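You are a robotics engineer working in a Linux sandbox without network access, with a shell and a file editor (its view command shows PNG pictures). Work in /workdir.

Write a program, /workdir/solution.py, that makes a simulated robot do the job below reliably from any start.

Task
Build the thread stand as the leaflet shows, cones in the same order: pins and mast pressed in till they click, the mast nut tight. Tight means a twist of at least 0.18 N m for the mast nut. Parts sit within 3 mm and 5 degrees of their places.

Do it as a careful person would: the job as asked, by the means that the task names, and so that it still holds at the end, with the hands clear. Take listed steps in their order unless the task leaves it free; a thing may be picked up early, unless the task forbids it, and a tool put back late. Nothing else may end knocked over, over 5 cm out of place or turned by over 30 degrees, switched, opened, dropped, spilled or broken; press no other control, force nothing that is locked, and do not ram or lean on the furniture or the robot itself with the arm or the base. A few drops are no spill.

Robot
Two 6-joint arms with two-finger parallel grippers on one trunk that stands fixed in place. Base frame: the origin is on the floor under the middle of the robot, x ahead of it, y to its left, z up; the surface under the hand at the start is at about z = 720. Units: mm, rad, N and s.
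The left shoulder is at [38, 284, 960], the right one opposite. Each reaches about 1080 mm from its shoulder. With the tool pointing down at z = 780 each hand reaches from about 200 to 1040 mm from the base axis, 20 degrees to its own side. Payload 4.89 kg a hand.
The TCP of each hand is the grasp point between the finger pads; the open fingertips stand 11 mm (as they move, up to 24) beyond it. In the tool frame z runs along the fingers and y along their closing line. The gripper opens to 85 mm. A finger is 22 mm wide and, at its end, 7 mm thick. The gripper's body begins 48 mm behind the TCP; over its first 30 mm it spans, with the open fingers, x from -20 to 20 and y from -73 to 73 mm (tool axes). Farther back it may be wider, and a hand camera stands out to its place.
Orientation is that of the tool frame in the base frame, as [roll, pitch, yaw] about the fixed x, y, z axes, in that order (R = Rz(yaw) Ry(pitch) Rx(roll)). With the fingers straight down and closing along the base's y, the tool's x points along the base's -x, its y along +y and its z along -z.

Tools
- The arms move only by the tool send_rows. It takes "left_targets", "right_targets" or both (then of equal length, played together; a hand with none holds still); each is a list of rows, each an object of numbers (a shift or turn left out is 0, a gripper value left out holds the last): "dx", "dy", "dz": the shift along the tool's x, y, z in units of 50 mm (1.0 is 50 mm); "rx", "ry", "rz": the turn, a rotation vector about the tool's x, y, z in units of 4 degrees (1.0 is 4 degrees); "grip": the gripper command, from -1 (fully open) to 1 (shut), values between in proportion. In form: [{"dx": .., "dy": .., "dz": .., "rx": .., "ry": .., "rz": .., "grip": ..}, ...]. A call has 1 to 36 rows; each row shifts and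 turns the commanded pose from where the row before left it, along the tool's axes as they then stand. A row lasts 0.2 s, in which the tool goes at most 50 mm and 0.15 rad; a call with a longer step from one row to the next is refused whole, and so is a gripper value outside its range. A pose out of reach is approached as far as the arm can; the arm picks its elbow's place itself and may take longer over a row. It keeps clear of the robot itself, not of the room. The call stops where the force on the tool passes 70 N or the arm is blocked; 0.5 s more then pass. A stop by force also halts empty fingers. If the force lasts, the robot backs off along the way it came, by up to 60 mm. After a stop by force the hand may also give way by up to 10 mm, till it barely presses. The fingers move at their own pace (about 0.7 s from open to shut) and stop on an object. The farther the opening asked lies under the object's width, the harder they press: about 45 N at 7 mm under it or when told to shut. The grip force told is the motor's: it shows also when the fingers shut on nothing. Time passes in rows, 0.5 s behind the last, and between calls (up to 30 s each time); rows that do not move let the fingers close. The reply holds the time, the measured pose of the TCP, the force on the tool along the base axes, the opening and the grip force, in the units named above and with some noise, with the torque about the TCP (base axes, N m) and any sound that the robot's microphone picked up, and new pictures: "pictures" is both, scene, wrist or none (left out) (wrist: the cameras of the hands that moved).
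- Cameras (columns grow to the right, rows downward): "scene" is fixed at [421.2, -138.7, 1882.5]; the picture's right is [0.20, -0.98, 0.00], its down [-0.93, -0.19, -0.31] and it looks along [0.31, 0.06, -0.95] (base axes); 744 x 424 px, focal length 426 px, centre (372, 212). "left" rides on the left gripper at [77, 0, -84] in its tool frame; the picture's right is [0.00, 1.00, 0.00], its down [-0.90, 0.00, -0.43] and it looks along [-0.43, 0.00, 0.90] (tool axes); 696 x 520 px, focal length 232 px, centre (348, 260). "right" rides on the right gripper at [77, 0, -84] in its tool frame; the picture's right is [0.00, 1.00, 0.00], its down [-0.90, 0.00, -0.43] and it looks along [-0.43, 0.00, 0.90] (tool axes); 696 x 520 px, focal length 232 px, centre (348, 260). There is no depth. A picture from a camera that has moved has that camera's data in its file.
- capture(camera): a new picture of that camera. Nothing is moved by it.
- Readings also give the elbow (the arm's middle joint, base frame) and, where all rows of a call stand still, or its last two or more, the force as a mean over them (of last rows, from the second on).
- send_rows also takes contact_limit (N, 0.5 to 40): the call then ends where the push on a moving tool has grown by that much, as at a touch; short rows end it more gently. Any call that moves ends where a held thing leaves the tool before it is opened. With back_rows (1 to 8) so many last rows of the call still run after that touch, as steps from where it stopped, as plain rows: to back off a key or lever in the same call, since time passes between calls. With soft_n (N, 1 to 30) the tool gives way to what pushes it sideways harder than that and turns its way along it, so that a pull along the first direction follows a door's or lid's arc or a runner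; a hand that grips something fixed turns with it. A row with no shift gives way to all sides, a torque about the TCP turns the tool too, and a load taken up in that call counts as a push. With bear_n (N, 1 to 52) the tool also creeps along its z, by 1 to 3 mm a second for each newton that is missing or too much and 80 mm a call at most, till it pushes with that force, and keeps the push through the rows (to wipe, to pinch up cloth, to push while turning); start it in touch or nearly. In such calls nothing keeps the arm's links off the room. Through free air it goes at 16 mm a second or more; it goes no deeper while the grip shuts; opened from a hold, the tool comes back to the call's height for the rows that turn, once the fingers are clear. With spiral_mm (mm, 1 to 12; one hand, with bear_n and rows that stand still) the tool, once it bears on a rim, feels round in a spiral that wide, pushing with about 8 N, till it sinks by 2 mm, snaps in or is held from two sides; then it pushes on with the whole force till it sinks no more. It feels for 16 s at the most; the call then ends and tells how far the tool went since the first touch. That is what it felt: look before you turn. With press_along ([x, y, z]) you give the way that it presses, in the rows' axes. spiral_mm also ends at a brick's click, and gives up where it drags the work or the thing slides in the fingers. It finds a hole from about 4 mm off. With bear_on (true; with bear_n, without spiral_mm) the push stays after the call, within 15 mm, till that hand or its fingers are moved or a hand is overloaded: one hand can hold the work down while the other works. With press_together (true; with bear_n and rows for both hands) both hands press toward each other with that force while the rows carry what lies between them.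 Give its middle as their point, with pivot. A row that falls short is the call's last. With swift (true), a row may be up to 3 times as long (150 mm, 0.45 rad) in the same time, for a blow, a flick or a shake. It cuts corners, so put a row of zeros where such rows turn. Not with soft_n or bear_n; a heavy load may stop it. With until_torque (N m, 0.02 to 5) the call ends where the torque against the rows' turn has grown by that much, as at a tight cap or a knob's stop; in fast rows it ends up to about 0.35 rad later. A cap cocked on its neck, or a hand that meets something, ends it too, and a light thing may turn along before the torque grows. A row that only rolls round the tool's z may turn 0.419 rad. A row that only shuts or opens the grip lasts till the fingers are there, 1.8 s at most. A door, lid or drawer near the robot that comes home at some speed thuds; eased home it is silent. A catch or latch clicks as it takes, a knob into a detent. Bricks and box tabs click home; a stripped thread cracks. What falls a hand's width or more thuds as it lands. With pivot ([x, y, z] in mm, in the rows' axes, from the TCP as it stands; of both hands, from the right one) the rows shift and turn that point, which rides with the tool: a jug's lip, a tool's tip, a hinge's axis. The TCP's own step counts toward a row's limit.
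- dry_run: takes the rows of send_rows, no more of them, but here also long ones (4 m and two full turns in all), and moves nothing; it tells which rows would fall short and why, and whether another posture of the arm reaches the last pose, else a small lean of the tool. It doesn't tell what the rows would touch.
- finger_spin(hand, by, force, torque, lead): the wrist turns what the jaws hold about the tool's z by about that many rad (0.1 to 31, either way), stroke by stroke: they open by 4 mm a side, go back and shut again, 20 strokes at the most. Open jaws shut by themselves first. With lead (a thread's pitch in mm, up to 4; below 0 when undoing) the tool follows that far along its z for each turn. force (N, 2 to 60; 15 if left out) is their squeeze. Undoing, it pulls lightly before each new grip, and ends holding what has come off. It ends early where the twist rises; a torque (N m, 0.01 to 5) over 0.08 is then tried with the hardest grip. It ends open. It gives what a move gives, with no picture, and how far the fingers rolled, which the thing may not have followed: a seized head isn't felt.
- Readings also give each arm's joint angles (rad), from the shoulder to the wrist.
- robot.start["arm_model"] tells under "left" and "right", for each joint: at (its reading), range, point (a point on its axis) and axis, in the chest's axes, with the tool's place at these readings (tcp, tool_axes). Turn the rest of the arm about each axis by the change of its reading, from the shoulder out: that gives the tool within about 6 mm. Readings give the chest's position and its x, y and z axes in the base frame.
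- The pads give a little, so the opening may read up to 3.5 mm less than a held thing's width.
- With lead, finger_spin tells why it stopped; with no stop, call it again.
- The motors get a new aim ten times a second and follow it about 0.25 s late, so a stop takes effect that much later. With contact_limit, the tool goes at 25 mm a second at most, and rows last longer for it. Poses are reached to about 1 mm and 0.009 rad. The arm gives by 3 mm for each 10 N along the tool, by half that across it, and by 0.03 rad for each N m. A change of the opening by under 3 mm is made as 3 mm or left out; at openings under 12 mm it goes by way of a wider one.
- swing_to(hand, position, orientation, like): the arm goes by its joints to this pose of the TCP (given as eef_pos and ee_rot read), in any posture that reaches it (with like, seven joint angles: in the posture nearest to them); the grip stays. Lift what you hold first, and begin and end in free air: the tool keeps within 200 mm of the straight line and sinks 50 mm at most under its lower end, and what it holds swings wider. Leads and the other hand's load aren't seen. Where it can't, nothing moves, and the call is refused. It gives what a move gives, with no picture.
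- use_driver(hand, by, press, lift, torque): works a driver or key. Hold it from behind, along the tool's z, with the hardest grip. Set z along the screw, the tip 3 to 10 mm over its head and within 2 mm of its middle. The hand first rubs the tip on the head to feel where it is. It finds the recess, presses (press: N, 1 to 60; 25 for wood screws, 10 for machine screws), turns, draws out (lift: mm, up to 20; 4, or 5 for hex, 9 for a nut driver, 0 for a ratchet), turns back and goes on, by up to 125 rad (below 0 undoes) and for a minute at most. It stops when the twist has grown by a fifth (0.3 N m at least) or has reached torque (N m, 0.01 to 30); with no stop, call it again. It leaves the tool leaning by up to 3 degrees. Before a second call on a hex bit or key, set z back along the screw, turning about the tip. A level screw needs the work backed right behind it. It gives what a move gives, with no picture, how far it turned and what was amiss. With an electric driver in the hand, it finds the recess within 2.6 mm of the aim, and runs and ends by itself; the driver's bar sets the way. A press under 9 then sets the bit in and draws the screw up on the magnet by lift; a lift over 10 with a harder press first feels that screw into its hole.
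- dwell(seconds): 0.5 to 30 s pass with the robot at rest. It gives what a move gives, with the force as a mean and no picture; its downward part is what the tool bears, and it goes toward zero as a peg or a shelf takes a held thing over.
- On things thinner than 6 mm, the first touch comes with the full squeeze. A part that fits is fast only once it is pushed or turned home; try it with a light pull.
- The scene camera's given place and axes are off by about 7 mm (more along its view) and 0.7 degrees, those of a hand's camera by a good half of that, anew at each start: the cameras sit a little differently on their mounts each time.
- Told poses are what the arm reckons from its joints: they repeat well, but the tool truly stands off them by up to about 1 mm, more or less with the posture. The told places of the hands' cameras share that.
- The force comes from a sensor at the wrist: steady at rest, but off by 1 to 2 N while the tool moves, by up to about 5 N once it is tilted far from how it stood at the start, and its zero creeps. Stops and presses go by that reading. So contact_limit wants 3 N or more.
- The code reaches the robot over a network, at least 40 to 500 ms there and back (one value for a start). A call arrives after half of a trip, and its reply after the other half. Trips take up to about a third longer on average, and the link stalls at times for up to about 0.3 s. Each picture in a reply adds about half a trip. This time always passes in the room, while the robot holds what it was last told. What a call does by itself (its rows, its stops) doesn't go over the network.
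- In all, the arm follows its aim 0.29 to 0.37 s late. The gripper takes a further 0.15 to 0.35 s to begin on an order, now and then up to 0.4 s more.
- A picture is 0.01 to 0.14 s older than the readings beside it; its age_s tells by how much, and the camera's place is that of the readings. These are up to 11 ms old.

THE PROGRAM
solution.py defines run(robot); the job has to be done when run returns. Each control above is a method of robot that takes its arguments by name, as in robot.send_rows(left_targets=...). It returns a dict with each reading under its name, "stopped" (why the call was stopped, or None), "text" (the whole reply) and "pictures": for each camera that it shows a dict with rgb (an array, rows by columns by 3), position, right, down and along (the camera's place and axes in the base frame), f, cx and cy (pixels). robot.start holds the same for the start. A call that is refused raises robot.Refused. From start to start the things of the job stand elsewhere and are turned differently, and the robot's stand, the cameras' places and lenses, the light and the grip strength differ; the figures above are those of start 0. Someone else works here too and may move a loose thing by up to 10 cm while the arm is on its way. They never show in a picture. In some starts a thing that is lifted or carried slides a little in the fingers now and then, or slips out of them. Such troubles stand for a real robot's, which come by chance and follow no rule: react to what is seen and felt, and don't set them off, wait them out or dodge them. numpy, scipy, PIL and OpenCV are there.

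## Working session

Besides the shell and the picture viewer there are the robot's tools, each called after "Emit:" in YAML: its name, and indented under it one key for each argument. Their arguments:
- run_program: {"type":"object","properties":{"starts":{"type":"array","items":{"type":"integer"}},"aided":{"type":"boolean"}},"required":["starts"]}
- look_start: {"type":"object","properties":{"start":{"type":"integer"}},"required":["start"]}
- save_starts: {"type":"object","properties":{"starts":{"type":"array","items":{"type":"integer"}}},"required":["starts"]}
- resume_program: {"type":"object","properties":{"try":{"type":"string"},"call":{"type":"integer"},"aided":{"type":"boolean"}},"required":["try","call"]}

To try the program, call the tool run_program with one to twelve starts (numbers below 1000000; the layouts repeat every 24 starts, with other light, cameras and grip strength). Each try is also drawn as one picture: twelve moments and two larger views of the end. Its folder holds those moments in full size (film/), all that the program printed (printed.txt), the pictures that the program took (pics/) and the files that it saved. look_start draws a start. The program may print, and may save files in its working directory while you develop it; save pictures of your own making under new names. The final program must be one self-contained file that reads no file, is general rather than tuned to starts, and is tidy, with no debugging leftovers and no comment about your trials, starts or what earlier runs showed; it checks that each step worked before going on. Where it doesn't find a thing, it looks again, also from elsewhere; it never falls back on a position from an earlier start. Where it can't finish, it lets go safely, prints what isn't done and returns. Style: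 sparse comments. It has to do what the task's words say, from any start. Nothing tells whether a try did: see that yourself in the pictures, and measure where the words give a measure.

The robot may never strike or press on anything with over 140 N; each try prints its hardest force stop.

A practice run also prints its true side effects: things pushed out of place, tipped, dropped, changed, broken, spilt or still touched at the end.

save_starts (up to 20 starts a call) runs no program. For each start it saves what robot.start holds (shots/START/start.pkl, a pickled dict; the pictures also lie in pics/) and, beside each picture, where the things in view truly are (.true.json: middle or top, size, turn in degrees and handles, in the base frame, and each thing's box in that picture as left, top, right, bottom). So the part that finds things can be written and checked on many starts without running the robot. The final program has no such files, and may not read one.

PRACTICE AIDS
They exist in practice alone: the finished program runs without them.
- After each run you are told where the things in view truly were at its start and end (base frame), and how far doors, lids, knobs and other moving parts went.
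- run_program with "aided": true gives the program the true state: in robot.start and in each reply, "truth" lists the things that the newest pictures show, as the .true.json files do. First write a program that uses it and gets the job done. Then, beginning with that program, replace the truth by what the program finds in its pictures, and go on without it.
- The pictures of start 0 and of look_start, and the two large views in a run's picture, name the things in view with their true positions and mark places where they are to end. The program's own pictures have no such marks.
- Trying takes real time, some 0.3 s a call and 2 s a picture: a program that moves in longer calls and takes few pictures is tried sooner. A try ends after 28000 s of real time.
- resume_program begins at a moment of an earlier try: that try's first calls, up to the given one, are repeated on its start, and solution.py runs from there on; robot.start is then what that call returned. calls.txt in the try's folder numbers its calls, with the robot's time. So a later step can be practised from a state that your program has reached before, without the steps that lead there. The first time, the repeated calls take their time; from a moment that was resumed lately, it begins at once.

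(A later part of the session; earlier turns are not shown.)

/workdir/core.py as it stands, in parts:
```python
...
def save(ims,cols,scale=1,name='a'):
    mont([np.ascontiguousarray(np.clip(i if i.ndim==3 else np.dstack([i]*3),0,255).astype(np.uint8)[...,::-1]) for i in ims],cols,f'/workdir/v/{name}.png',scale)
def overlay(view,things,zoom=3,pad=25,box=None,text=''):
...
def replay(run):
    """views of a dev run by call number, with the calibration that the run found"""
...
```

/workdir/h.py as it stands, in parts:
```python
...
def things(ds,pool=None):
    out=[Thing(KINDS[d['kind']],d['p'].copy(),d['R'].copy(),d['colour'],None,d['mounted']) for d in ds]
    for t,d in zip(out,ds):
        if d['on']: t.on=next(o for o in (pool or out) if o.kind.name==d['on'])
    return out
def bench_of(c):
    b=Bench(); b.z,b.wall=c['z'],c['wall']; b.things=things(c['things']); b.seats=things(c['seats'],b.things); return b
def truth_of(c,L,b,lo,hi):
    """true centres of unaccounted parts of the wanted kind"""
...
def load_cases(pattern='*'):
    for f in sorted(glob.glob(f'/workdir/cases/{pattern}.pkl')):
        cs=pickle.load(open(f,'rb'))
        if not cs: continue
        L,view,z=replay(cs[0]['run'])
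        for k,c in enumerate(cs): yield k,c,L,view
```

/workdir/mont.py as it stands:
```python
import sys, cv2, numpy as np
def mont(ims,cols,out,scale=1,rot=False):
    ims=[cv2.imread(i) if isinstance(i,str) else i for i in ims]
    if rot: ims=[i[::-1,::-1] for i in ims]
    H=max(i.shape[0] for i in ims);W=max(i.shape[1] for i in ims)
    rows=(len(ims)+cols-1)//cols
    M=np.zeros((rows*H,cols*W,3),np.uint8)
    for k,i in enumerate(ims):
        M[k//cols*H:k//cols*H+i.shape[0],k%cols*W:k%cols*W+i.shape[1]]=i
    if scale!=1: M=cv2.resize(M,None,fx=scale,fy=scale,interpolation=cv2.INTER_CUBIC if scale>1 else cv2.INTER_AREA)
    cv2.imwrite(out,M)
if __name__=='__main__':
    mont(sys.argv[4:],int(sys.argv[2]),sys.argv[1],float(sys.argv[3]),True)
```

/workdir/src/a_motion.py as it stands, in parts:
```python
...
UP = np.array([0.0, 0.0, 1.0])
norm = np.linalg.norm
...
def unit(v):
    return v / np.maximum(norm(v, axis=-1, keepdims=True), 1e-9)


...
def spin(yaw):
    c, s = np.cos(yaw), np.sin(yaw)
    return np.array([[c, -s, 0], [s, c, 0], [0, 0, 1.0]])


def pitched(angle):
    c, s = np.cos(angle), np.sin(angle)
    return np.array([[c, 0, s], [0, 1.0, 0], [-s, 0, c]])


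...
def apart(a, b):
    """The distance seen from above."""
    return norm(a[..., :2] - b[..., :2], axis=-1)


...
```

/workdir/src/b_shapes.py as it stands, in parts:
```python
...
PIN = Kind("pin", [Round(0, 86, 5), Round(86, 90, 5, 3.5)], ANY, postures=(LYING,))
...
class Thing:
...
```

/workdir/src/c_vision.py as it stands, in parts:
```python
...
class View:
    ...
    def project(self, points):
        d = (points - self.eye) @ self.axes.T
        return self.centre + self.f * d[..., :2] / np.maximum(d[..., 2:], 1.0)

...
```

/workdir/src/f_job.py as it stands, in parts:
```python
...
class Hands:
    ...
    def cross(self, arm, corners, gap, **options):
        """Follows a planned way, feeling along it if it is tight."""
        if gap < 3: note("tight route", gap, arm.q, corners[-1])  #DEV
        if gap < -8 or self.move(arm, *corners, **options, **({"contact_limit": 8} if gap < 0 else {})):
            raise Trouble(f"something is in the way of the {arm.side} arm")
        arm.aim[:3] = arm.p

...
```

```bash
cd /workdir; cat src/c_vision.py
```

```text
# ---------------------------------------------------------------- seeing

class View:
    """A hand camera's picture, with the hand itself masked out."""

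    def __init__(self, picture, arm):
        self.arm, self.tool, self.width = arm, (arm.p, arm.R), arm.width
        self.load = hulls_of(arm.load()) if arm.held else []
        self.rgb = picture["rgb"].astype(np.float32)
        u, _, v = np.linalg.svd(np.array([picture[k] for k in ("right", "down", "along")], float))
        self.told = np.array(picture["position"], float), u @ v
        self.f, self.centre = picture["f"], np.array([picture["cx"], picture["cy"]]) - 0.5
        self.fresh = 1.0
        self.refresh()

    def correct(self, fix):
        eye, axes = self.told
        self.eye, self.axes = eye + fix[:3] @ axes, Rotation.from_rotvec(fix[3:] / 100).as_matrix() @ axes

    def refresh(self):
        self.correct(self.arm.camera_fix)
        p, R = self.tool
        fingers = self.cover([h @ R.T + p for h in hand_hulls(self.width)], 3 if self.arm.table else 20)
        self.hand = fingers | self.cover(self.load, 5)

    def project(self, points):
        d = (points - self.eye) @ self.axes.T
        return self.centre + self.f * d[..., :2] / np.maximum(d[..., 2:], 1.0)

    def rays(self, pixels):
        xy = (pixels - self.centre) / self.f
        return unit(np.concatenate([xy, np.ones_like(xy[..., :1])], -1) @ self.axes)

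    def cover(self, hulls, grow=0):
        mask = np.zeros(self.rgb.shape[:2], np.uint8)
        for points in hulls:
            if ((points - self.eye) @ self.axes[2]).min() > 5:
                cv2.fillConvexPoly(mask, cv2.convexHull(self.project(points).round().astype(np.int32)), 1)
        if grow:
            mask = cv2.dilate(mask, np.ones((2 * abs(grow) + 1,) * 2, np.uint8))
        return mask > 0

    def shows(self, points, hidden=None):
        hidden = self.hand if hidden is None else hidden
        u, v = np.moveaxis(self.project(points).round().astype(int), -1, 0)
        height, width = hidden.shape
        inside = (u > 3) & (u < width - 4) & (v > 3) & (v < height - 4) & ((points - self.eye) @ self.axes[2] > 20)
        return inside & ~hidden[v.clip(0, height - 1), u.clip(0, width - 1)]

    def sample(self, image, points):
        pixels = self.project(points).astype(np.float32)
        return cv2.remap(image, pixels[..., 0], pixels[..., 1], cv2.INTER_LINEAR)

    def tones(self):
        """Lightness, redness and yellowness, as log ratios to the table top."""
        r, g, b = np.moveaxis(np.log((self.rgb + 6) / (self.arm.table_colour + 6)), -1, 0).astype(np.float32)
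        return g, r - g, g - b

    def news(self, earlier, gone, known):
        """This view, weighted by how it differs from an earlier one, or else from its own background."""
        now = np.log(self.rgb + 10)
        then = np.log(cv2.medianBlur(self.rgb.astype(np.uint8), 101) + np.float32(10))
        if earlier:
            pixels = np.dstack(np.indices(self.hand.shape)[::-1])
            old = np.log(earlier.sample(earlier.rgb, self.eye + 450 * self.rays(pixels)) + 10)
            same = ~(self.hand | earlier.hand | self.cover(hulls_of(*gone), 5))
            then[same] = old[same] + np.median(now[same] - old[same], 0)
        view = copy.copy(self)
        change = np.maximum(now - cv2.dilate(then, None), cv2.erode(then, None) - now).max(2)
        view.fresh, view.hand = step_up(change, 0.05, 0.2), self.hand | self.cover(hulls_of(*known), 2)
        return view


def hulls_of(*things):
    return [thing.to_world(np.r_[piece.low, piece.high]) for thing in things for piece in thing.kind.pieces]


def outline_edges(piece, eye):
    low, high = piece.low, piece.high
    next_low, next_high = np.roll(low, -1, 0), np.roll(high, -1, 0)
    facing = (np.cross(next_low - low, high - low) * (eye - low)).sum(1) > 0
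    top, bottom, sides = facing != (eye[2] > high[0, 2]), facing != (eye[2] < low[0, 2]), facing != np.roll(facing, 1)
    sides &= isinstance(piece, Round) or high[0, 2] - low[0, 2] > 50
    return np.r_[high[top], low[bottom], low[sides]], np.r_[next_high[top], next_low[bottom], high[sides]]


def edge_points(view, thing, hidden):
    """Points on the edges that the view should show: place, direction, inner side and contrast."""
    kind, eye = thing.kind, (view.eye - thing.p) @ thing.R
    loops = [(loop, np.roll(loop, -1, 0), loop.mean(0), contrast, hidden)
             for loop, contrast in kind.marks if eye[2] > loop[0, 2] + 0.25 * norm(eye - loop[0])]
    if kind.outline is not None:
        hulls = hulls_of(thing)
        for i, piece in enumerate(kind.pieces):
            behind = hidden | view.cover(hulls[:i] + hulls[i + 1:], 1)
            loops.append((*outline_edges(piece, eye), np.r_[piece.low, piece.high].mean(0), kind.outline, behind))
    found = [np.zeros((0, 4, 3))]
    for starts, ends, middle, contrast, mask in loops:
        for a, b in zip(starts, ends):
            length = norm(b - a)
            n = int(np.clip(length / 3, 1, 24))
            rim = 0.1 if length > 50 else 0.15
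            points = a + (b - a) * (rim + (1 - 2 * rim) * (np.arange(n)[:, None] + 0.5) / n)
            points = points[view.shows(thing.to_world(points), mask)]
            found.append(np.stack(np.broadcast_arrays(points, (b - a) / length, middle, contrast), 1))
    return np.concatenate(found)


def find_edges(view, thing, edges, reach):
    """Where the picture has these edges, within reach pixels of the thing's present pose."""
    points, along, middles, contrast = np.moveaxis(edges, 1, 0)
    pixels = view.project(thing.to_world(points))
    across = unit(view.project(thing.to_world(points + 0.1 * along)) - pixels)[:, ::-1] * [1, -1]
    across *= np.sign((across * (pixels - view.project(thing.to_world(middles)))).sum(1))[:, None]
    steps = np.arange(-reach - 2, reach + 2.01, 0.25)
    line = (pixels[:, None] + across[:, None] * steps[:, None]).astype(np.float32)
    colours = cv2.remap(view.rgb, line[..., 0], line[..., 1], cv2.INTER_CUBIC, borderMode=cv2.BORDER_REPLICATE)
    fall = -4 * gaussian_filter1d(colours * (140 / view.arm.table_colour), 2.5, axis=1, order=1)[:, 7:-7]
    strength = np.where(contrast.any(1)[:, None], (fall * contrast[:, None]).sum(2), norm(fall, axis=2) / 1.7)
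    steps, inner = steps[8:-8], strength[:, 1:-1]
    peaks = (inner >= strength[:, :-2]) & (inner > strength[:, 2:]) & (inner > 2.0)
    merit = np.where(peaks, inner * (1 - 0.5 * (steps / reach) ** 2), 0)
    i, k = np.arange(len(edges)), merit.argmax(1)
    a, b, c = strength[i, k], strength[i, k + 1], strength[i, k + 2]
    offset = steps[k] + 0.125 * (a - c) / np.minimum(a - 2 * b + c, -1e-6)
    ok = peaks.any(1)
    return points[ok], (pixels + across * offset[:, None])[ok], across[ok], b[ok]


def on_table(thing, x):
    """Free to slide and, where that shows, to turn."""
    turn = x[2] / 100 * (not (thing.kind.round and abs(thing.axis[2]) > 0.98))
    return Thing(thing.kind, thing.p + [x[0], x[1], 0], spin(turn) @ thing.R, thing.colour)


def in_space(thing, x):
    turn = Rotation.from_rotvec(thing.R @ (x[3:] * [1, 1, not thing.kind.round]) / 100).as_matrix()
    return thing.carried(thing.middle - turn @ thing.middle + x[:3], turn)


def fit(views, thing, reaches=(6, 4, 2.5, 1.5), free=on_table, leeway=(20, 20, 20), blockers=(), strict=False):
    """Fits the thing's edges to the views; returns it with the share of its edges that match.

    If strict, faint edges count less, and so do edges that all face one way, as the table's own do."""
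    x, leeway = np.zeros(len(leeway)), np.array(leeway, float)
    hidden = [v.hand | v.cover(hulls_of(*blockers), 2) for v in views]
    for reach in reaches:
        now = free(thing, x)
        sought = [(v, edge_points(v, now, h)) for v, h in zip(views, hidden)]
        found = [(v, *find_edges(v, now, e, reach)) for v, e in sought if len(e)]
        total = sum(len(e) for _, e in sought)
        if sum(len(f[1]) for f in found) < 8:
            return thing, 0.0

        def misses(y):
            trial = free(thing, y)
            return np.concatenate([((v.project(trial.to_world(p)) - q) * n).sum(1) for v, p, q, n, _ in found])

        strength = np.concatenate([f[4] for f in found])
        weights = np.sqrt(np.minimum(strength / 10, 1))
        x = least_squares(lambda y: np.r_[misses(y) * weights, 0.3 * y / leeway], x,
                          loss="cauchy", f_scale=0.3 * reach, max_nfev=25).x
    thing, match = free(thing, x), 0.0
    for view, points, pixels, across, strength in found:
        points = thing.to_world(points)
        close = abs(((view.project(points) - pixels) * across).sum(1)) < 0.5 + 0.7 * view.f / norm(points - view.eye, axis=1)
        votes = close * np.minimum(strength / (12 if strict else 5), 1)
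        match += votes.sum() - strict * 0.7 * norm(votes @ across)
    return thing, match / max(total, 60 if strict else 16)


class Plan:
    """The table from above, on a grid."""

    def __init__(self, middle=(760, 0), half=(440, 780), cell=2.0):
        self.cell = cell
        x, y = (np.arange(m - h, m + h, cell) for m, h in zip(middle, half))
        self.xy = np.stack(np.meshgrid(x, y, indexing="ij"), -1)

    def level(self, z):
        return np.dstack([self.xy, np.full(self.xy.shape[:2], z)])

    def blend(self, views, feature, z, match=None):
        """A feature of the pictures laid on the level z and averaged; steep, near views count most."""
        points, total, weights = self.level(z), 0, 1e-9
        for view in views:
            image = view.sample((feature(*view.tones()) * view.fresh).astype(np.float32), points)
            weight = view.shows(points).astype(np.float32)
            if match is not None:
                image = likeness(image, match)
                weight = cv2.erode(weight, np.ones(match.shape, np.uint8), borderValue=0)
            weight *= ((view.eye[2] - z) / norm(points - view.eye, axis=-1)) ** 3
            total, weights = total + image * weight, weights + weight
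        return (total / weights).astype(np.float32)

    def stencil(self, reach, pattern, yaw=0.0):
        steps = np.arange(-(reach // self.cell), reach // self.cell + 1) * self.cell
        x, y = np.meshgrid(steps, steps, indexing="ij")
        c, s = np.cos(yaw), np.sin(yaw)
        return cv2.GaussianBlur(pattern(c * x + s * y, c * y - s * x).astype(np.float32), (3, 3), 0.6)

    def contrast(self, image, reach, inside, around, yaw=0.0):
        a, b = self.stencil(reach, inside, yaw), self.stencil(reach, around, yaw)
        return cv2.filter2D(image, -1, a / a.sum() - b / b.sum(), borderType=cv2.BORDER_CONSTANT)

    def best_turns(self, image, reach, inside, around, degrees):
        """For each cell, the greatest contrast and the yaw that gives it."""
        scores = np.array([self.contrast(image, reach, inside, around, yaw) for yaw in np.radians(degrees)])
        return scores.max(0), np.radians(degrees)[scores.argmax(0)]

    def peaks(self, score, least, spacing, most=8):
        score = score.copy()
        for _ in range(most):
            cell = np.unravel_index(score.argmax(), score.shape)
            if score[cell] < least:
                return
            yield self.xy[cell], cell
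            score[norm(self.xy - self.xy[cell], axis=-1) < spacing] = -1


def likeness(image, pattern):
    """Correlation with the pattern; faint texture scores low."""
    size, pattern = pattern.shape, (pattern - pattern.mean()) / pattern.std()
    spread = cv2.blur(image * image, size) - cv2.blur(image, size) ** 2
    return cv2.filter2D(image, -1, pattern / pattern.size) / np.sqrt(np.maximum(spread, 0) + 0.08 ** 2)


def lightness(light, red, yellow):
    return np.exp(light)


def find_guide(views, plan, z):
    """The guide, by the row of its four eyelets; z is the level of its underside."""
    ring = plan.stencil(10, lambda x, y: (np.hypot(x, y) > 3) & (np.hypot(x, y) < 7.3))
    best, guide = 0.5, None
    for view in views:
        score = plan.blend([view], lightness, z + 10, ring)
        for a, b in itertools.combinations([xy for xy, _ in plan.peaks(score, 0.4, 30, 12)], 2):
            if abs(norm(a - b) - 270) < 12:
                row = (a + b) / 2 + np.array(PLACES)[:, None] * unit(a - b)
                merit = np.mean([score[norm(plan.xy - p, axis=-1) < 6].max(initial=0) for p in row])
                if merit > best:
                    yaw = wrap(np.arctan2(*(a - b)[::-1]) - np.pi / 2, np.pi)
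                    best, guide = merit, Thing(GUIDE, np.r_[(a + b) / 2, z], spin(yaw))
    return guide


def eyelet(view, guess):
    """The pixel of the eyelet that lies near the guess, or None."""
    plan = Plan(guess[:2], (34, 34), 1.0)
    ring = plan.stencil(10, lambda x, y: (np.hypot(x, y) > 3) & (np.hypot(x, y) < 7.3))
    for xy, _ in plan.peaks(plan.blend([view], lightness, guess[2], ring), 0.6, 30, 1):
        ring, match = fit([view], Thing(EYELET, np.r_[xy, guess[2]]), (2.5, 1.5, 1.5))
        if match > 0.8:
            return view.project(ring.p)


def calibrate(views, guide):
    """Finds how the camera truly sits on the hand, and the level of the guide's eyelets."""
    marks = np.array([guide.at(0, y, 10) for y in PLACES])
    seen = [(view, k, eyelet(view, marks[k])) for view in views for k in range(4)]
    seen = [s for s in seen if s[2] is not None]
    if len(seen) < 10:
        raise Trouble("too few of the guide's eyelets were seen to check a hand camera")

    def misses(x):
        for view in views:
            view.correct(x[:6])
        trial = on_table(guide, x[6:9])
        pixels = [view.project(trial.at(0, PLACES[k], 10 + x[9])) - pixel for view, k, pixel in seen]
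        return np.concatenate(pixels + [0.01 * x])

    result = least_squares(misses, np.zeros(10), loss="soft_l1", f_scale=0.3)
    if np.median(abs(result.fun)) > 0.5:
        raise Trouble("the views of the guide do not agree")
    return result.x[:6], marks[0, 2] + result.x[9]
```

```bash
cd /workdir; cat > t35.py <<'E'
from core import *
L,view,z=replay('021_start102'); ims=[]
def lying(c,yaw):
    R=spin(yaw)@pitched(np.pi/2); t=Thing(PIN,np.zeros(3),R); t.p=np.array(c,float)-t.axis*45; return t
true=lying((805,51,725.3),np.radians(84))
for i in (62,65,68,218,221,224):
    v=view(i); c=v.project(true.middle); h=85*v.f/norm(v.eye-true.middle)
    ims.append(overlay(v,[],420,box=(*c,h),text=f'#{i}'))
save(ims,3)
print(true.axis)
E
python t35.py; cat src/b_shapes.py
```

```text
[0.1  0.99 0.  ]


# ---------------------------------------------------------------- the kit
# Sizes in mm. A part's frame has its origin under its middle, z up, y along its length.

LIGHT, DARK = (0.3, 0.3, 0.3), (-0.3, -0.3, -0.3)
RED, WARM, COLD, ANY = (0.7, -0.7, 0), (0.7, 0, -0.7), (-0.7, 0, 0.7), (0, 0, 0)
CIRCLE = heading(np.arange(36) * np.pi / 18)
SQUARE = np.array([[1, -1, 0], [1, 1, 0], [-1, 1, 0], [-1, -1, 0.0]])


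def disc(z, r, y=0):
    return CIRCLE * r + [0, y, z]


def oblong(z, half_x, half_y):
    return SQUARE * [half_x, half_y, 0] + [0, 0, z]


class Round:
    def __init__(self, z0, z1, r0, r1=None):
        self.z, self.r = (z0, z1), (r0, r1 or r0)
        self.low, self.high = disc(z0, self.r[0]), disc(z1, self.r[1])

    def beside(self, p):
        return np.hypot(p[..., 0], p[..., 1]) - self.r[1]

    def distance(self, p):
        side = np.hypot(p[..., 0], p[..., 1]) - np.interp(p[..., 2], self.z, self.r)
        end = np.maximum(self.z[0] - p[..., 2], p[..., 2] - self.z[1])
        return np.hypot(np.maximum(side, 0), np.maximum(end, 0)) + np.minimum(np.maximum(side, end), 0)


class Block:
    def __init__(self, z0, z1, half_x, half_y):
        self.middle, self.half = UP * (z0 + z1) / 2, np.array([half_x, half_y, (z1 - z0) / 2])
        self.low, self.high, self.z_top = oblong(z0, half_x, half_y), oblong(z1, half_x, half_y), z1

    def beside(self, p):
        return (abs(p) - self.half)[..., :2].max(-1)

    def distance(self, p):
        d = abs(p - self.middle) - self.half
        return norm(np.maximum(d, 0), axis=-1) + np.minimum(d.max(-1), 0)


class Tent:
    """The leaflet with its prop; the printed face rises from the y axis."""

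    def __init__(self, half_y, depth, height):
        self.half_y, self.depth, self.height = half_y, depth, height
        self.low = oblong(0, depth / 2, half_y) + [depth / 2, 0, 0]
        self.high = oblong(height, 1, half_y) + [depth, 0, 0]

    def distance(self, p):
        face = (p[..., 2] * self.depth - p[..., 0] * self.height) / np.hypot(self.depth, self.height)
        d = np.stack([face, abs(p[..., 1]) - self.half_y, p[..., 2] - self.height], -1)
        return norm(np.maximum(d, 0), axis=-1) + np.minimum(d.max(-1), 0)


@dataclass(eq=False)
class Kind:
    name: str
    pieces: list
    outline: tuple = None  # how the part's colour differs from what lies around it
    marks: list = field(default_factory=list)  # flat loops, with how inside differs from outside
    round: bool = True
    postures: tuple = ()  # in which it can come to rest, its length along x

    @property
    def height(self):
        return self.pieces[-1].high[0, 2]

    @cached_property
    def skin(self):
        """Points all over the surface."""
        points = []
        for piece in self.pieces:
            for share in np.linspace(0, 1, 2 + int((piece.high[0, 2] - piece.low[0, 2]) / 14)):
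                loop = (piece.low + share * (piece.high - piece.low))[::3 if isinstance(piece, Round) else 1]
                for a, b in zip(loop, np.roll(loop, -1, 0)):
                    points += list(np.linspace(a, b, 1 + int(norm(b - a) / 16), endpoint=False))
        for r in np.arange(7, self.pieces[0].low[0, 0] - 5, 10) if self.round else ():
            points += list(disc(0, r)[::4])
        return np.array(points)

    @cached_property
    def radius(self):
        return norm(self.skin, axis=1).max()


PLACES = (135, 55, -55, -135)
RACK_PINS, RACK_MAST, RACK_FLOOR = (95, 50, 5, -40), -90, 6
CONE_ORDER = ("brown", "blue", "yellow", "white")
STANDING, LYING, INVERTED = pitched(0), pitched(np.pi / 2), pitched(np.pi)
ACROSS = np.pi / 2

BASE = Kind("base", [Block(0, 18, 42, 175), Block(18, 44, 13, 17)], round=False, marks=[
    (oblong(18, 42, 175), LIGHT), (oblong(44, 6.7, 10.7), DARK), *[(disc(18, 6, y), DARK) for y in PLACES]])
RACK = Kind("rack", [Block(0, 40, 30, 120)], WARM, round=False, marks=[
    (disc(39, 11.2, RACK_MAST), DARK), *[(disc(39, 5.8, y), DARK) for y in RACK_PINS]])
BOARD = Kind("pad board", [Block(0, 4, 79, 79)], round=False)
PEDESTAL = Kind("pedestal", [Round(0, 18, 12)])
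CRADLE = Kind("cradle", [Block(0, 4, 19, 88)], round=False)
TRESTLE = Kind("trestle", [Block(0, 18, 19, 7)], round=False)
LEAFLET = Kind("leaflet", [Tent(210, 152, 263)], round=False, marks=[
    (np.array([[0, 210, 0], [0, -210, 0], [152, -210, 263], [152, 210, 263.0]]), LIGHT)])
FLAT = (BASE, RACK, BOARD, PEDESTAL, CRADLE, TRESTLE)

PIN = Kind("pin", [Round(0, 86, 5), Round(86, 90, 5, 3.5)], ANY, postures=(LYING,))
PAD = Kind("pad", [Round(0, 7, 28)], DARK, [(disc(7, 7), ANY)], postures=(STANDING,))
HOLDER = Kind("holder", [Round(0, 24, 21, 18.5), Round(24, 40, 12)], RED, [(disc(40, 5.5), DARK)],
              postures=(STANDING, LYING, INVERTED))
CONE = Kind("cone", [Round(0, 9, 27), Round(9, 98, 29.3, 20.8), Round(98, 115, 14.9, 14.2)], ANY,
            [(disc(116, 10.8), DARK)], postures=(STANDING, LYING))
MAST = Kind("mast", [Block(0, 210, 5, 9), Block(210, 215, 8.5, 12.5), Block(215, 224, 5, 9), Round(224, 236, 3)],
            ANY, round=False, postures=(LYING, LYING @ spin(ACROSS)))
GUIDE = Kind("guide", [Block(0, 10, 11, 148)], marks=[(disc(10, 7, y), LIGHT) for y in PLACES],
             round=False, postures=(spin(ACROSS),))
NUT = Kind("nut", [Round(1.5, 15, 13.6)], WARM, [(disc(16, 3.1), DARK)], postures=(STANDING, LYING))
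PARTS, PRESSED = (PIN, PAD, HOLDER, CONE, MAST, GUIDE, NUT), (PIN, MAST)

FINGERTIPS = Kind("fingertips", [Block(0, 8, 1, 1)], round=False)
EYELET = Kind("eyelet", [], marks=[(disc(0, 7), LIGHT)])
PIN_TOP = Kind("pin", [Round(70, 86, 5), Round(86, 90, 5, 3.5)], ANY, [(disc(90, 3.5), ANY)])
SOCKET = Kind("socket", [], marks=[(oblong(44, 6.7, 10.7), DARK), (oblong(44, 13, 17), ANY)], round=False)


@dataclass(eq=False)
class Thing:
    kind: Kind
    p: np.ndarray
    R: np.ndarray = field(default_factory=lambda: np.eye(3))
    colour: str = ""
    on: "Thing" = None  # what carries it
    mounted: bool = False

    def __str__(self):
        return f"{self.colour} {self.kind.name}".strip()

    @property
    def yaw(self):
        return np.arctan2(-self.R[0, 1], self.R[1, 1])

    @property
    def axis(self):
        return self.R[:, 2]

    @property
    def upright(self):
        return self.axis[2] > 0.98

    @property
    def middle(self):
        return self.at(0, 0, self.kind.height / 2)

    @property
    def skin(self):
        return self.to_world(self.kind.skin)

    @property
    def lengthwise(self):
        """The yaw along which it is longest."""
        x, y = np.linalg.svd(self.skin[:, :2] - self.skin[:, :2].mean(0), full_matrices=False)[2][0]
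        return np.arctan2(y, x)

    def shifted(self, shift):
        return Thing(self.kind, self.p + shift, self.R, self.colour)

    def at(self, *local):
        return self.p + self.R @ np.array(local, float)

    def to_world(self, points):
        return points @ self.R.T + self.p

    def carried(self, p, R):
        return Thing(self.kind, p + R @ self.p, R @ self.R, self.colour)

    def seen_from(self, p, R):
        return self.carried(-R.T @ p, R.T)

    def distance(self, points):
        local = (points - self.p) @ self.R
        return np.min([piece.distance(local) for piece in self.kind.pieces], 0)


def mismatch(a, b):
    """How far the farthest point of one thing is from its place in the other; half turns of bars don't count."""
    if a.kind.round:
        return max(norm(a.p - b.p), norm(a.middle - b.middle), 0.5 * a.kind.radius * norm(a.axis - b.axis))
    return norm(a.p - b.p) + 100 * (abs(wrap(a.yaw - b.yaw, np.pi)) + norm(a.axis - b.axis))


def needs_standing(part):
    return not part.upright and part.kind not in PRESSED


def fingertip(width):
    """How far the fingertips stand beyond the TCP."""
    return np.sqrt(57 ** 2 - (width / 2 - 6) ** 2) - 32.5


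def hand_hulls(width):
    gap, tip = width / 2, fingertip(width)
    finger = list(itertools.product((-11.5, 11.5), (gap, gap + 13), (tip - 40, tip)))
    linkage = [(s * x, y, z) for s in (-1, 1) for x, y, z in (
        (15, gap, tip - 38), (15, gap + 33, tip - 42), (20, 73, -90), (20, 5, -76), (20, gap - 1, tip - 48))]
    palm = list(itertools.product((-20, 20), (-30, 30), (-90, -48)))
    return [np.array(palm)] + [np.array(h) * [1, s, 1] for h in (finger, linkage) for s in (-1, 1)]


def finger_points(width, opening):
    """The outline of the fingertips, from shut on this width to open."""
    tip = fingertip(width)
    return np.array([(x, s * y, tip - h) for x in (-11, 0, 11) for h, back in ((0, 7), (6, 12), (15, 12), (24, 12))
                     for y in (width / 2 + 3, opening / 2 + back) for s in (-1, 1)])


def hand_spheres(width):
    gap, tip = width / 2, fingertip(width)
    finger = [(x, gap + y, tip - h, r) for x in (-6, 6) for y, h, r in ((4, 4.5, 5), (5.5, 14, 6.5), (5.5, 25, 6.5))]
    side = finger + [(0, gap + 8, tip - 36, 13), (0, gap + 18, tip - 48, 16), (0, 54, -68, 20), (0, 54, -88, 20),
                     (0, 27, -68, 20)]
    rest = [(0, 0, -68, 20), (0, 0, -92, 24), (-38, 0, -98, 24), (80, 0, -100, 22), (52, 0, -112, 16),
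            *[(0, 0, -h, 42) for h in (132, 165, 200, 240, 268)]]
    return np.array([(x, s * y, z, r) for s in (-1, 1) for x, y, z, r in side] + rest, float)
```

View /workdir/v/a.png

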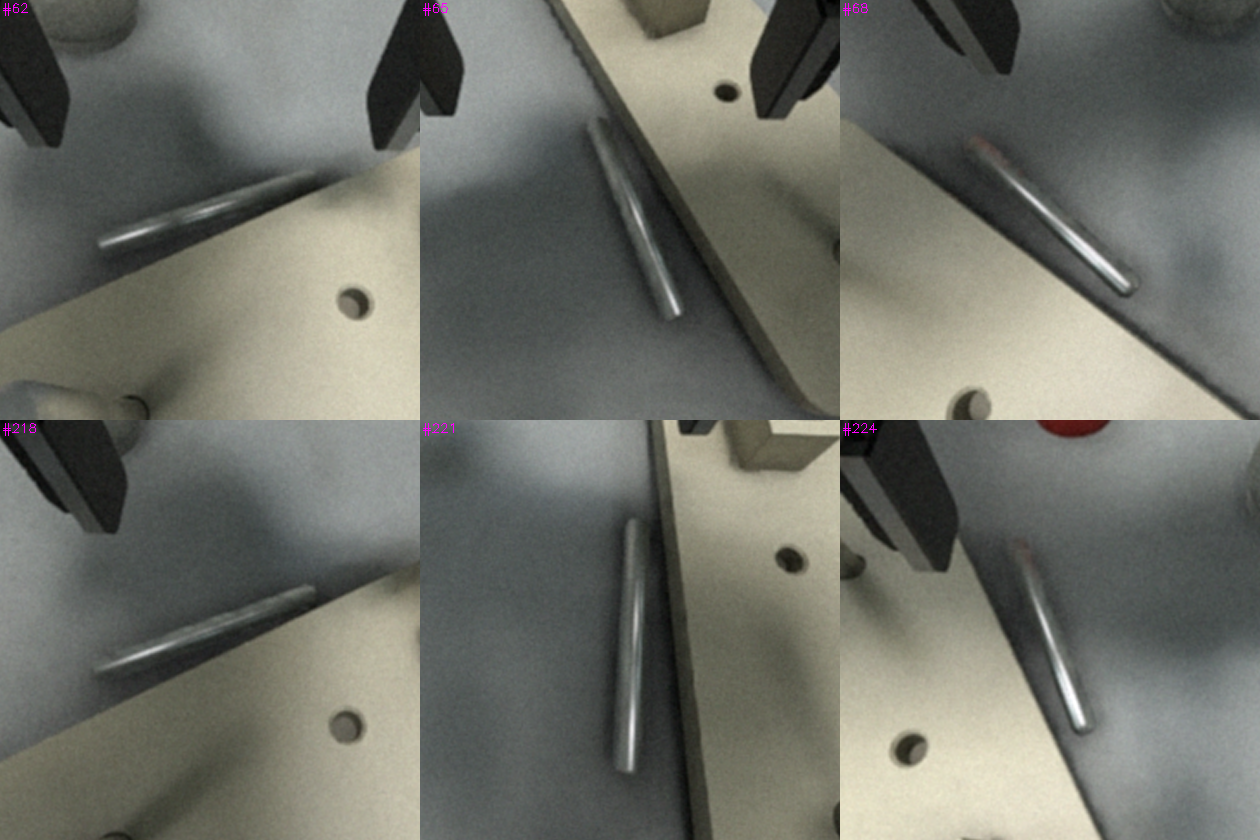

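```bash
cd /workdir; cat h.py t32.py rp.py; ls cases; cat dev.py; cat build.py
```

```text
from core import *
KINDS={k.name:k for k in (BASE,RACK,BOARD,PEDESTAL,CRADLE,TRESTLE,LEAFLET,PIN,PAD,HOLDER,CONE,MAST,GUIDE,NUT)}
TRUE={'pin':'spool pin','pad':'pad','holder':'holder','cone':'thread cone','mast':'mast','guide':'guide','nut':'nut'}
def things(ds,pool=None):
    out=[Thing(KINDS[d['kind']],d['p'].copy(),d['R'].copy(),d['colour'],None,d['mounted']) for d in ds]
    for t,d in zip(out,ds):
        if d['on']: t.on=next(o for o in (pool or out) if o.kind.name==d['on'])
    return out
def bench_of(c):
    b=Bench(); b.z,b.wall=c['z'],c['wall']; b.things=things(c['things']); b.seats=things(c['seats'],b.things); return b
def truth_of(c,L,b,lo,hi):
    """true centres of unaccounted parts of the wanted kind"""
    w=c['wanted']; out={}
    for i in range(lo,min(hi+1,len(L))):
        for t in L[i][2].get('truth',[]):
            if TRUE[w['kind']] in t['name'] and w['colour'] in t['name'] and 'board' not in t['name'] and not(w['kind']=='mast' and 'nut' in t['name']) and 'cradle' not in t['name']:
                p=np.array(t['centre'],float)
                if all(norm(p-k.middle)>8 for k in b.all(KINDS[w['kind']])): out[tuple(np.round(p/10))]=(p,t.get('tilt'))
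    return list(out.values())
def load_cases(pattern='*'):
    for f in sorted(glob.glob(f'/workdir/cases/{pattern}.pkl')):
        cs=pickle.load(open(f,'rb'))
        if not cs: continue
        L,view,z=replay(cs[0]['run'])
        for k,c in enumerate(cs): yield k,c,L,view
# leads and close recognition for each stray search; argv: pattern, [cases]
from h import *
import sys,core
pat=sys.argv[1]; only=[int(a) for a in sys.argv[2:]]
last=None
for k,c,L,view in load_cases(pat):
    if only and k not in only: continue
    if not c['earlier']: continue
    b=bench_of(c); hi=max([c['n']]+[i for _,ids in c['inspections'] for i in ids])
    tr=truth_of(c,L,b,c['views'][0],hi)
    if not only and (not tr or last is not None and len(tr)==1 and norm(tr[0][0]-last)<3): continue
    if tr: last=tr[0][0]
    j=Job(FakeRobot(L[0][2])); j.bench=b; j.stock=things(c['stock']); j.base=b.one(BASE)
    wanted=[s for s in b.seats if s.kind.name==c['wanted']['kind'] and s.colour==c['wanted']['colour']][0]
    views=[view(i) for i in c['views']]; earlier=[view(i) for i in c['earlier']]
    log=[]
    def inspect(t):
        lead,ids=min(c['inspections'],key=lambda x:apart(things([{**x[0],'on':None}])[0].middle,t.middle))
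        d=apart(things([{**lead,'on':None}])[0].middle,t.middle)
        return [view(i) for i in ids] if d<70 else nearest(views,t.middle)
    err=lambda p: min([norm(p-t[0]) for t in tr],default=-1)
    def note(*a):
        if a[0]=='guesses': log.append('leads '+' '.join(f'{s:.2f}@{err(p):.0f}' for p,s in a[2][:5]))
        if a[0]=='recognised': log.append(f'rec {a[4]:.2f}@{err(a[2]):.0f} t{np.degrees(np.arccos(a[3][2])):.0f}')
    core.note=note; j.inspect=inspect; j.adopt=lambda p: log.append(f'ADOPT@{err(p.middle):.1f}')
    t0=time.time(); j.seek(wanted,views,earlier)
    print(c['run'][-3:],k,c['wanted']['colour'],c['wanted']['kind'],[t[1] for t in tr],*log,f'{time.time()-t0:.0f}s',flush=True)
# replays a logged run with the source that made it; dumps every stray search to cases/
import sys,os,glob,pickle,numpy as np,dev
run,srcdir=sys.argv[1],sys.argv[2]; d=glob.glob(f'/workdir/runs/{run}')[0]; L=dev.log(d)
os.makedirs(f'/workdir/tmp/{run}',exist_ok=True); os.chdir(f'/workdir/tmp/{run}')
G={'__name__':'sol'}
import types; mod=types.ModuleType('sol'); sys.modules['sol']=mod; G=mod.__dict__
for f in sorted(glob.glob(f'/workdir/{srcdir}/[a-y]_*.py')): exec(compile(open(f).read(),f,'exec'),G)
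for f in sys.argv[3:]: exec(compile(open('/workdir/'+f).read(),f,'exec'),G)
class End(Exception): pass
class R:
    def __init__(s): s.start=L[0][2]; s.n=0; s.clock=0; s.Refused=KeyError
    def __getattr__(s,name):
        def call(**kw):
            s.n+=1
            if s.n>=len(L): raise End('log ended')
            if L[s.n][0]!=name: raise End(f'diverged at {s.n}')
            rep=dict(L[s.n][2]); s.clock=rep.get('clock',s.clock)
            if rep.get('pictures'): rep['pictures']={k:dev.pic(p) for k,p in rep['pictures'].items()}
            return rep
        return call
rob=R(); G['REC']=rob; G['note']=lambda *a:None; G['dev']=dev
_look=G['Hands'].look
def look(self,arm):
    v=_look(self,arm); v.n=rob.n; return v
G['Hands'].look=look
plain=lambda t:dict(kind=t.kind.name,p=t.p.copy(),R=t.R.copy(),colour=t.colour,mounted=t.mounted,on=t.on.kind.name if t.on else None)
cases=[]; S=G['Stocktaker']; _seek=S.seek; _insp=S.inspect; _adopt=S.adopt
def seek(self,wanted,views,earlier):
    b=self.bench
    cases.append(dict(run=run,n=rob.n,wanted=plain(wanted),things=[plain(t) for t in b.things],seats=[plain(t) for t in b.seats],stock=[plain(t) for t in self.stock],z=b.z,wall=b.wall,views=[v.n for v in views],earlier=[v.n for v in earlier],inspections=[],adopted=None))
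    _seek(self,wanted,views,earlier)
def inspect(self,thing):
    vs=_insp(self,thing); cases[-1]['inspections'].append((plain(thing),[v.n for v in vs])); return vs
def adopt(self,part):
    cases[-1]['adopted']=plain(part); _adopt(self,part)
S.seek,S.inspect,S.adopt=seek,inspect,adopt
job=G['Job'](rob)
try: job.build()
except Exception as e: print(run,'ended',repr(e),rob.n,len(L))
os.makedirs('/workdir/cases',exist_ok=True); pickle.dump(cases,open(f'/workdir/cases/{run}.pkl','wb')); print(run,len(cases),'cases')
019_start74.pkl
019_start77.pkl
019_start81.pkl
019_start90.pkl
019_start95.pkl
020_start100.pkl
020_start101.pkl
020_start102.pkl
020_start103.pkl
020_start104.pkl
020_start106.pkl
020_start108.pkl
020_start112.pkl
020_start113.pkl
020_start117.pkl
020_start99.pkl
"""dev helpers: recording robot, loading logs"""
import pickle, json, glob, os, sys, numpy as np, cv2
class Rec:
    def __init__(s,robot):
        s.r=robot; s.start=robot.start; s.Refused=robot.Refused; s.f=open('log.pkl','wb'); s.n=0; s.clock=0; s.put('start',{},robot.start)
    def put(s,name,kw,rep):
        rep=dict(rep)
        if rep.get('pictures'):
            rep['pictures']={k:{**p,'rgb':cv2.imencode('.png',p['rgb'])[1]} for k,p in rep['pictures'].items()}
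        pickle.dump((name,kw,rep),s.f); s.f.flush()
    def __getattr__(s,name):
        fn=getattr(s.r,name)
        def call(**kw):
            rep=fn(**kw); s.n+=1; s.clock=rep.get('clock',s.clock); s.put(name,kw,rep); return rep
        return call
def rundir(run):
    return run if os.path.isdir(str(run)) else glob.glob(f'/workdir/runs/{int(run):03d}_*')[0]
def log(run):
    out=[]; f=open(rundir(run)+'/log.pkl','rb')
    while True:
        try: out.append(pickle.load(f))
        except Exception: return out
def pic(p):
    return {**p,'rgb':cv2.imdecode(p['rgb'],1)}
import glob,sys
src=''.join(open(f).read() for f in sorted(glob.glob('/workdir/src/[a-y]_*.py')))
if 'final' in sys.argv:
    src=''.join(l for l in src.splitlines(True) if '#DEV' not in l)
else:
    src+='''

import sys
sys.path.insert(0,'/workdir')
import dev
np.set_printoptions(suppress=True,precision=1,linewidth=250)
def note(*a):
    f=lambda x: f'{x:.2f}' if isinstance(x,float) else str(x)
    open('notes.txt','a').write(f'{REC.n} t{REC.clock:.0f} '+' '.join(map(f,a))+'\\n')
'''
    for a in sys.argv[1:]: src+=open(a).read()
open('/workdir/solution.py','w').write(src)
```

```bash
cd /workdir; cat >> t35.py <<'E'
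ims=[]
for calls,c,ax in (((62,65,68),(800.4,17.1,725.6),(0.12,0.99,0)),((218,221,224),(796,42,733),(0.08,0.98,-0.18))):
    ax=unit(np.array(ax)); side=unit(np.cross(UP,ax)); t=Thing(PIN,np.array(c)-45*ax,np.c_[np.cross(side,ax),side,ax])
    for i in calls:
        v=view(i); c2=v.project(true.middle); h=85*v.f/norm(v.eye-true.middle)
        ims.append(overlay(v,[t],330,box=(*c2,h),text=f'#{i}'))
save(ims,3)
E
python t35.py
```

```text
[0.1  0.99 0.  ]
```

View /workdir/v/a.png

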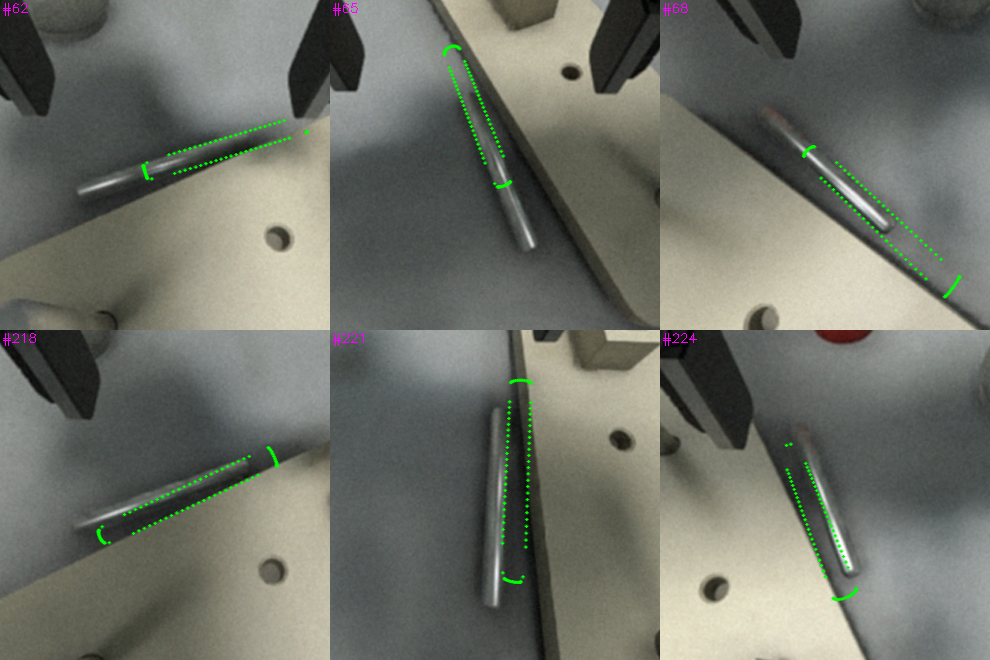

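```bash
cd /workdir; cat > t36.py <<'E'
# dataset of close inspections of stray pins
from h import *
out=[]
for k,c,L,view in load_cases('*'):
    if c['wanted']['kind'] not in ('pin','mast'): continue
    b=bench_of(c); hi=max([c['n']]+[i for _,ids in c['inspections'] for i in ids])
    tr=truth_of(c,L,b,c['views'][0],hi)
    for lead,ids in c['inspections']:
        t=things([{**lead,'on':None}])[0]
        for p,tilt in tr:
            if apart(p,t.middle)<70 and ids and not any(o['run']==c['run'] and norm(o['p']-p)<3 for o in out):
                T=[x for i in range(c['views'][0],hi+1) for x in L[i][2].get('truth',[]) if norm(np.array(x['centre'])-p)<2][-1]
                out.append(dict(run=c['run'],k=k,ids=ids,p=p,tilt=tilt,yaw=T.get('yaw'),kind=c['wanted']['kind'],T=T))
                print(c['run'],k,ids,p,tilt,T.get('yaw'),T.get('size'),flush=True)
pickle.dump(out,open('pins.pkl','wb'))
ims=[]
for o in out:
    L,view,z=replay(o['run']); v=view(o['ids'][0]); c=v.project(o['p']); h=75*v.f/norm(v.eye-o['p'])
    ims.append(overlay(v,[],250,box=(*c,h),text=f"{o['run'][-3:]} {o['k']} t{o['tilt']}"))
save(ims,5)
E
time python t36.py; python rp.py 2>/dev/null; ls runs | grep -E "^01[79]" | tr '\n' ' '
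```

```text
019_start77 0 [127, 130, 134] [ 920. -349.  771.] 0 1.0 [10.0, 10.0, 90.0]
020_start100 0 [162, 165, 168] [902. -37. 725.] 90 -1.0 [10.0, 10.0, 90.0]
020_start102 0 [125, 128, 132] [916. -83. 725.] 90 -145.0 [10.0, 10.0, 90.0]
020_start102 1 [216, 219, 222] [819. -31. 725.] 90 23.0 [10.0, 10.0, 90.0]
020_start102 2 [297, 300, 303] [ 825. -159.  725.] 90 -161.0 [10.0, 10.0, 90.0]
020_start102 5 [609, 612, 615] [ 755. -126.  743.] 90 11.0 [10.0, 10.0, 90.0]
020_start102 6 [673, 676, 679] [802.  77. 725.] 90 180.0 [10.0, 10.0, 90.0]
020_start103 0 [122, 125, 128] [ 890. -173.  771.] 0 -6.0 [10.0, 10.0, 90.0]
020_start108 0 [125, 128, 131] [ 733. -406.  725.] 90 -157.0 [10.0, 10.0, 90.0]
020_start112 0 [122, 125, 129] [ 925. -382.  771.] 0 0.0 [10.0, 10.0, 90.0]
020_start117 0 [125, 128, 131] [ 805. -192.  738.] 72 -30.0 [10.0, 10.0, 90.0]
020_start117 1 [233, 236, 239] [ 811. -248.  725.] 90 5.0 [10.0, 10.0, 90.0]
020_start117 6 [587] [980.  73. 725.] 90 52.0 [10.0, 10.0, 90.0]
020_start99 0 [125, 128, 131] [ 830. -306.  725.] 90 48.0 [10.0, 10.0, 90.0]
020_start99 1 [186, 189, 192] [ 787. -206.  743.] 90 40.0 [10.0, 10.0, 90.0]
020_start99 2 [284, 287, 290] [926. -87. 725.] 90 -176.0 [10.0, 10.0, 90.0]
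020_start99 3 [344, 347, 351] [922. -68. 725.] 90 -147.0 [10.0, 10.0, 90.0]
020_start99 4 [433, 436, 439] [ 894. -202.  725.] 90 59.0 [10.0, 10.0, 90.0]
017_start49 017_start50 017_start51 017_start52 017_start53 017_start57 017_start61 017_start64 017_start66 017_start67 017_start68 017_start71 019_start73 019_start74 019_start77 019_start79 019_start81 019_start83 019_start85 019_start87 019_start90 019_start92 019_start95 019_start96 
real	0m8.558s
user	0m5.912s
sys	0m2.626s
```

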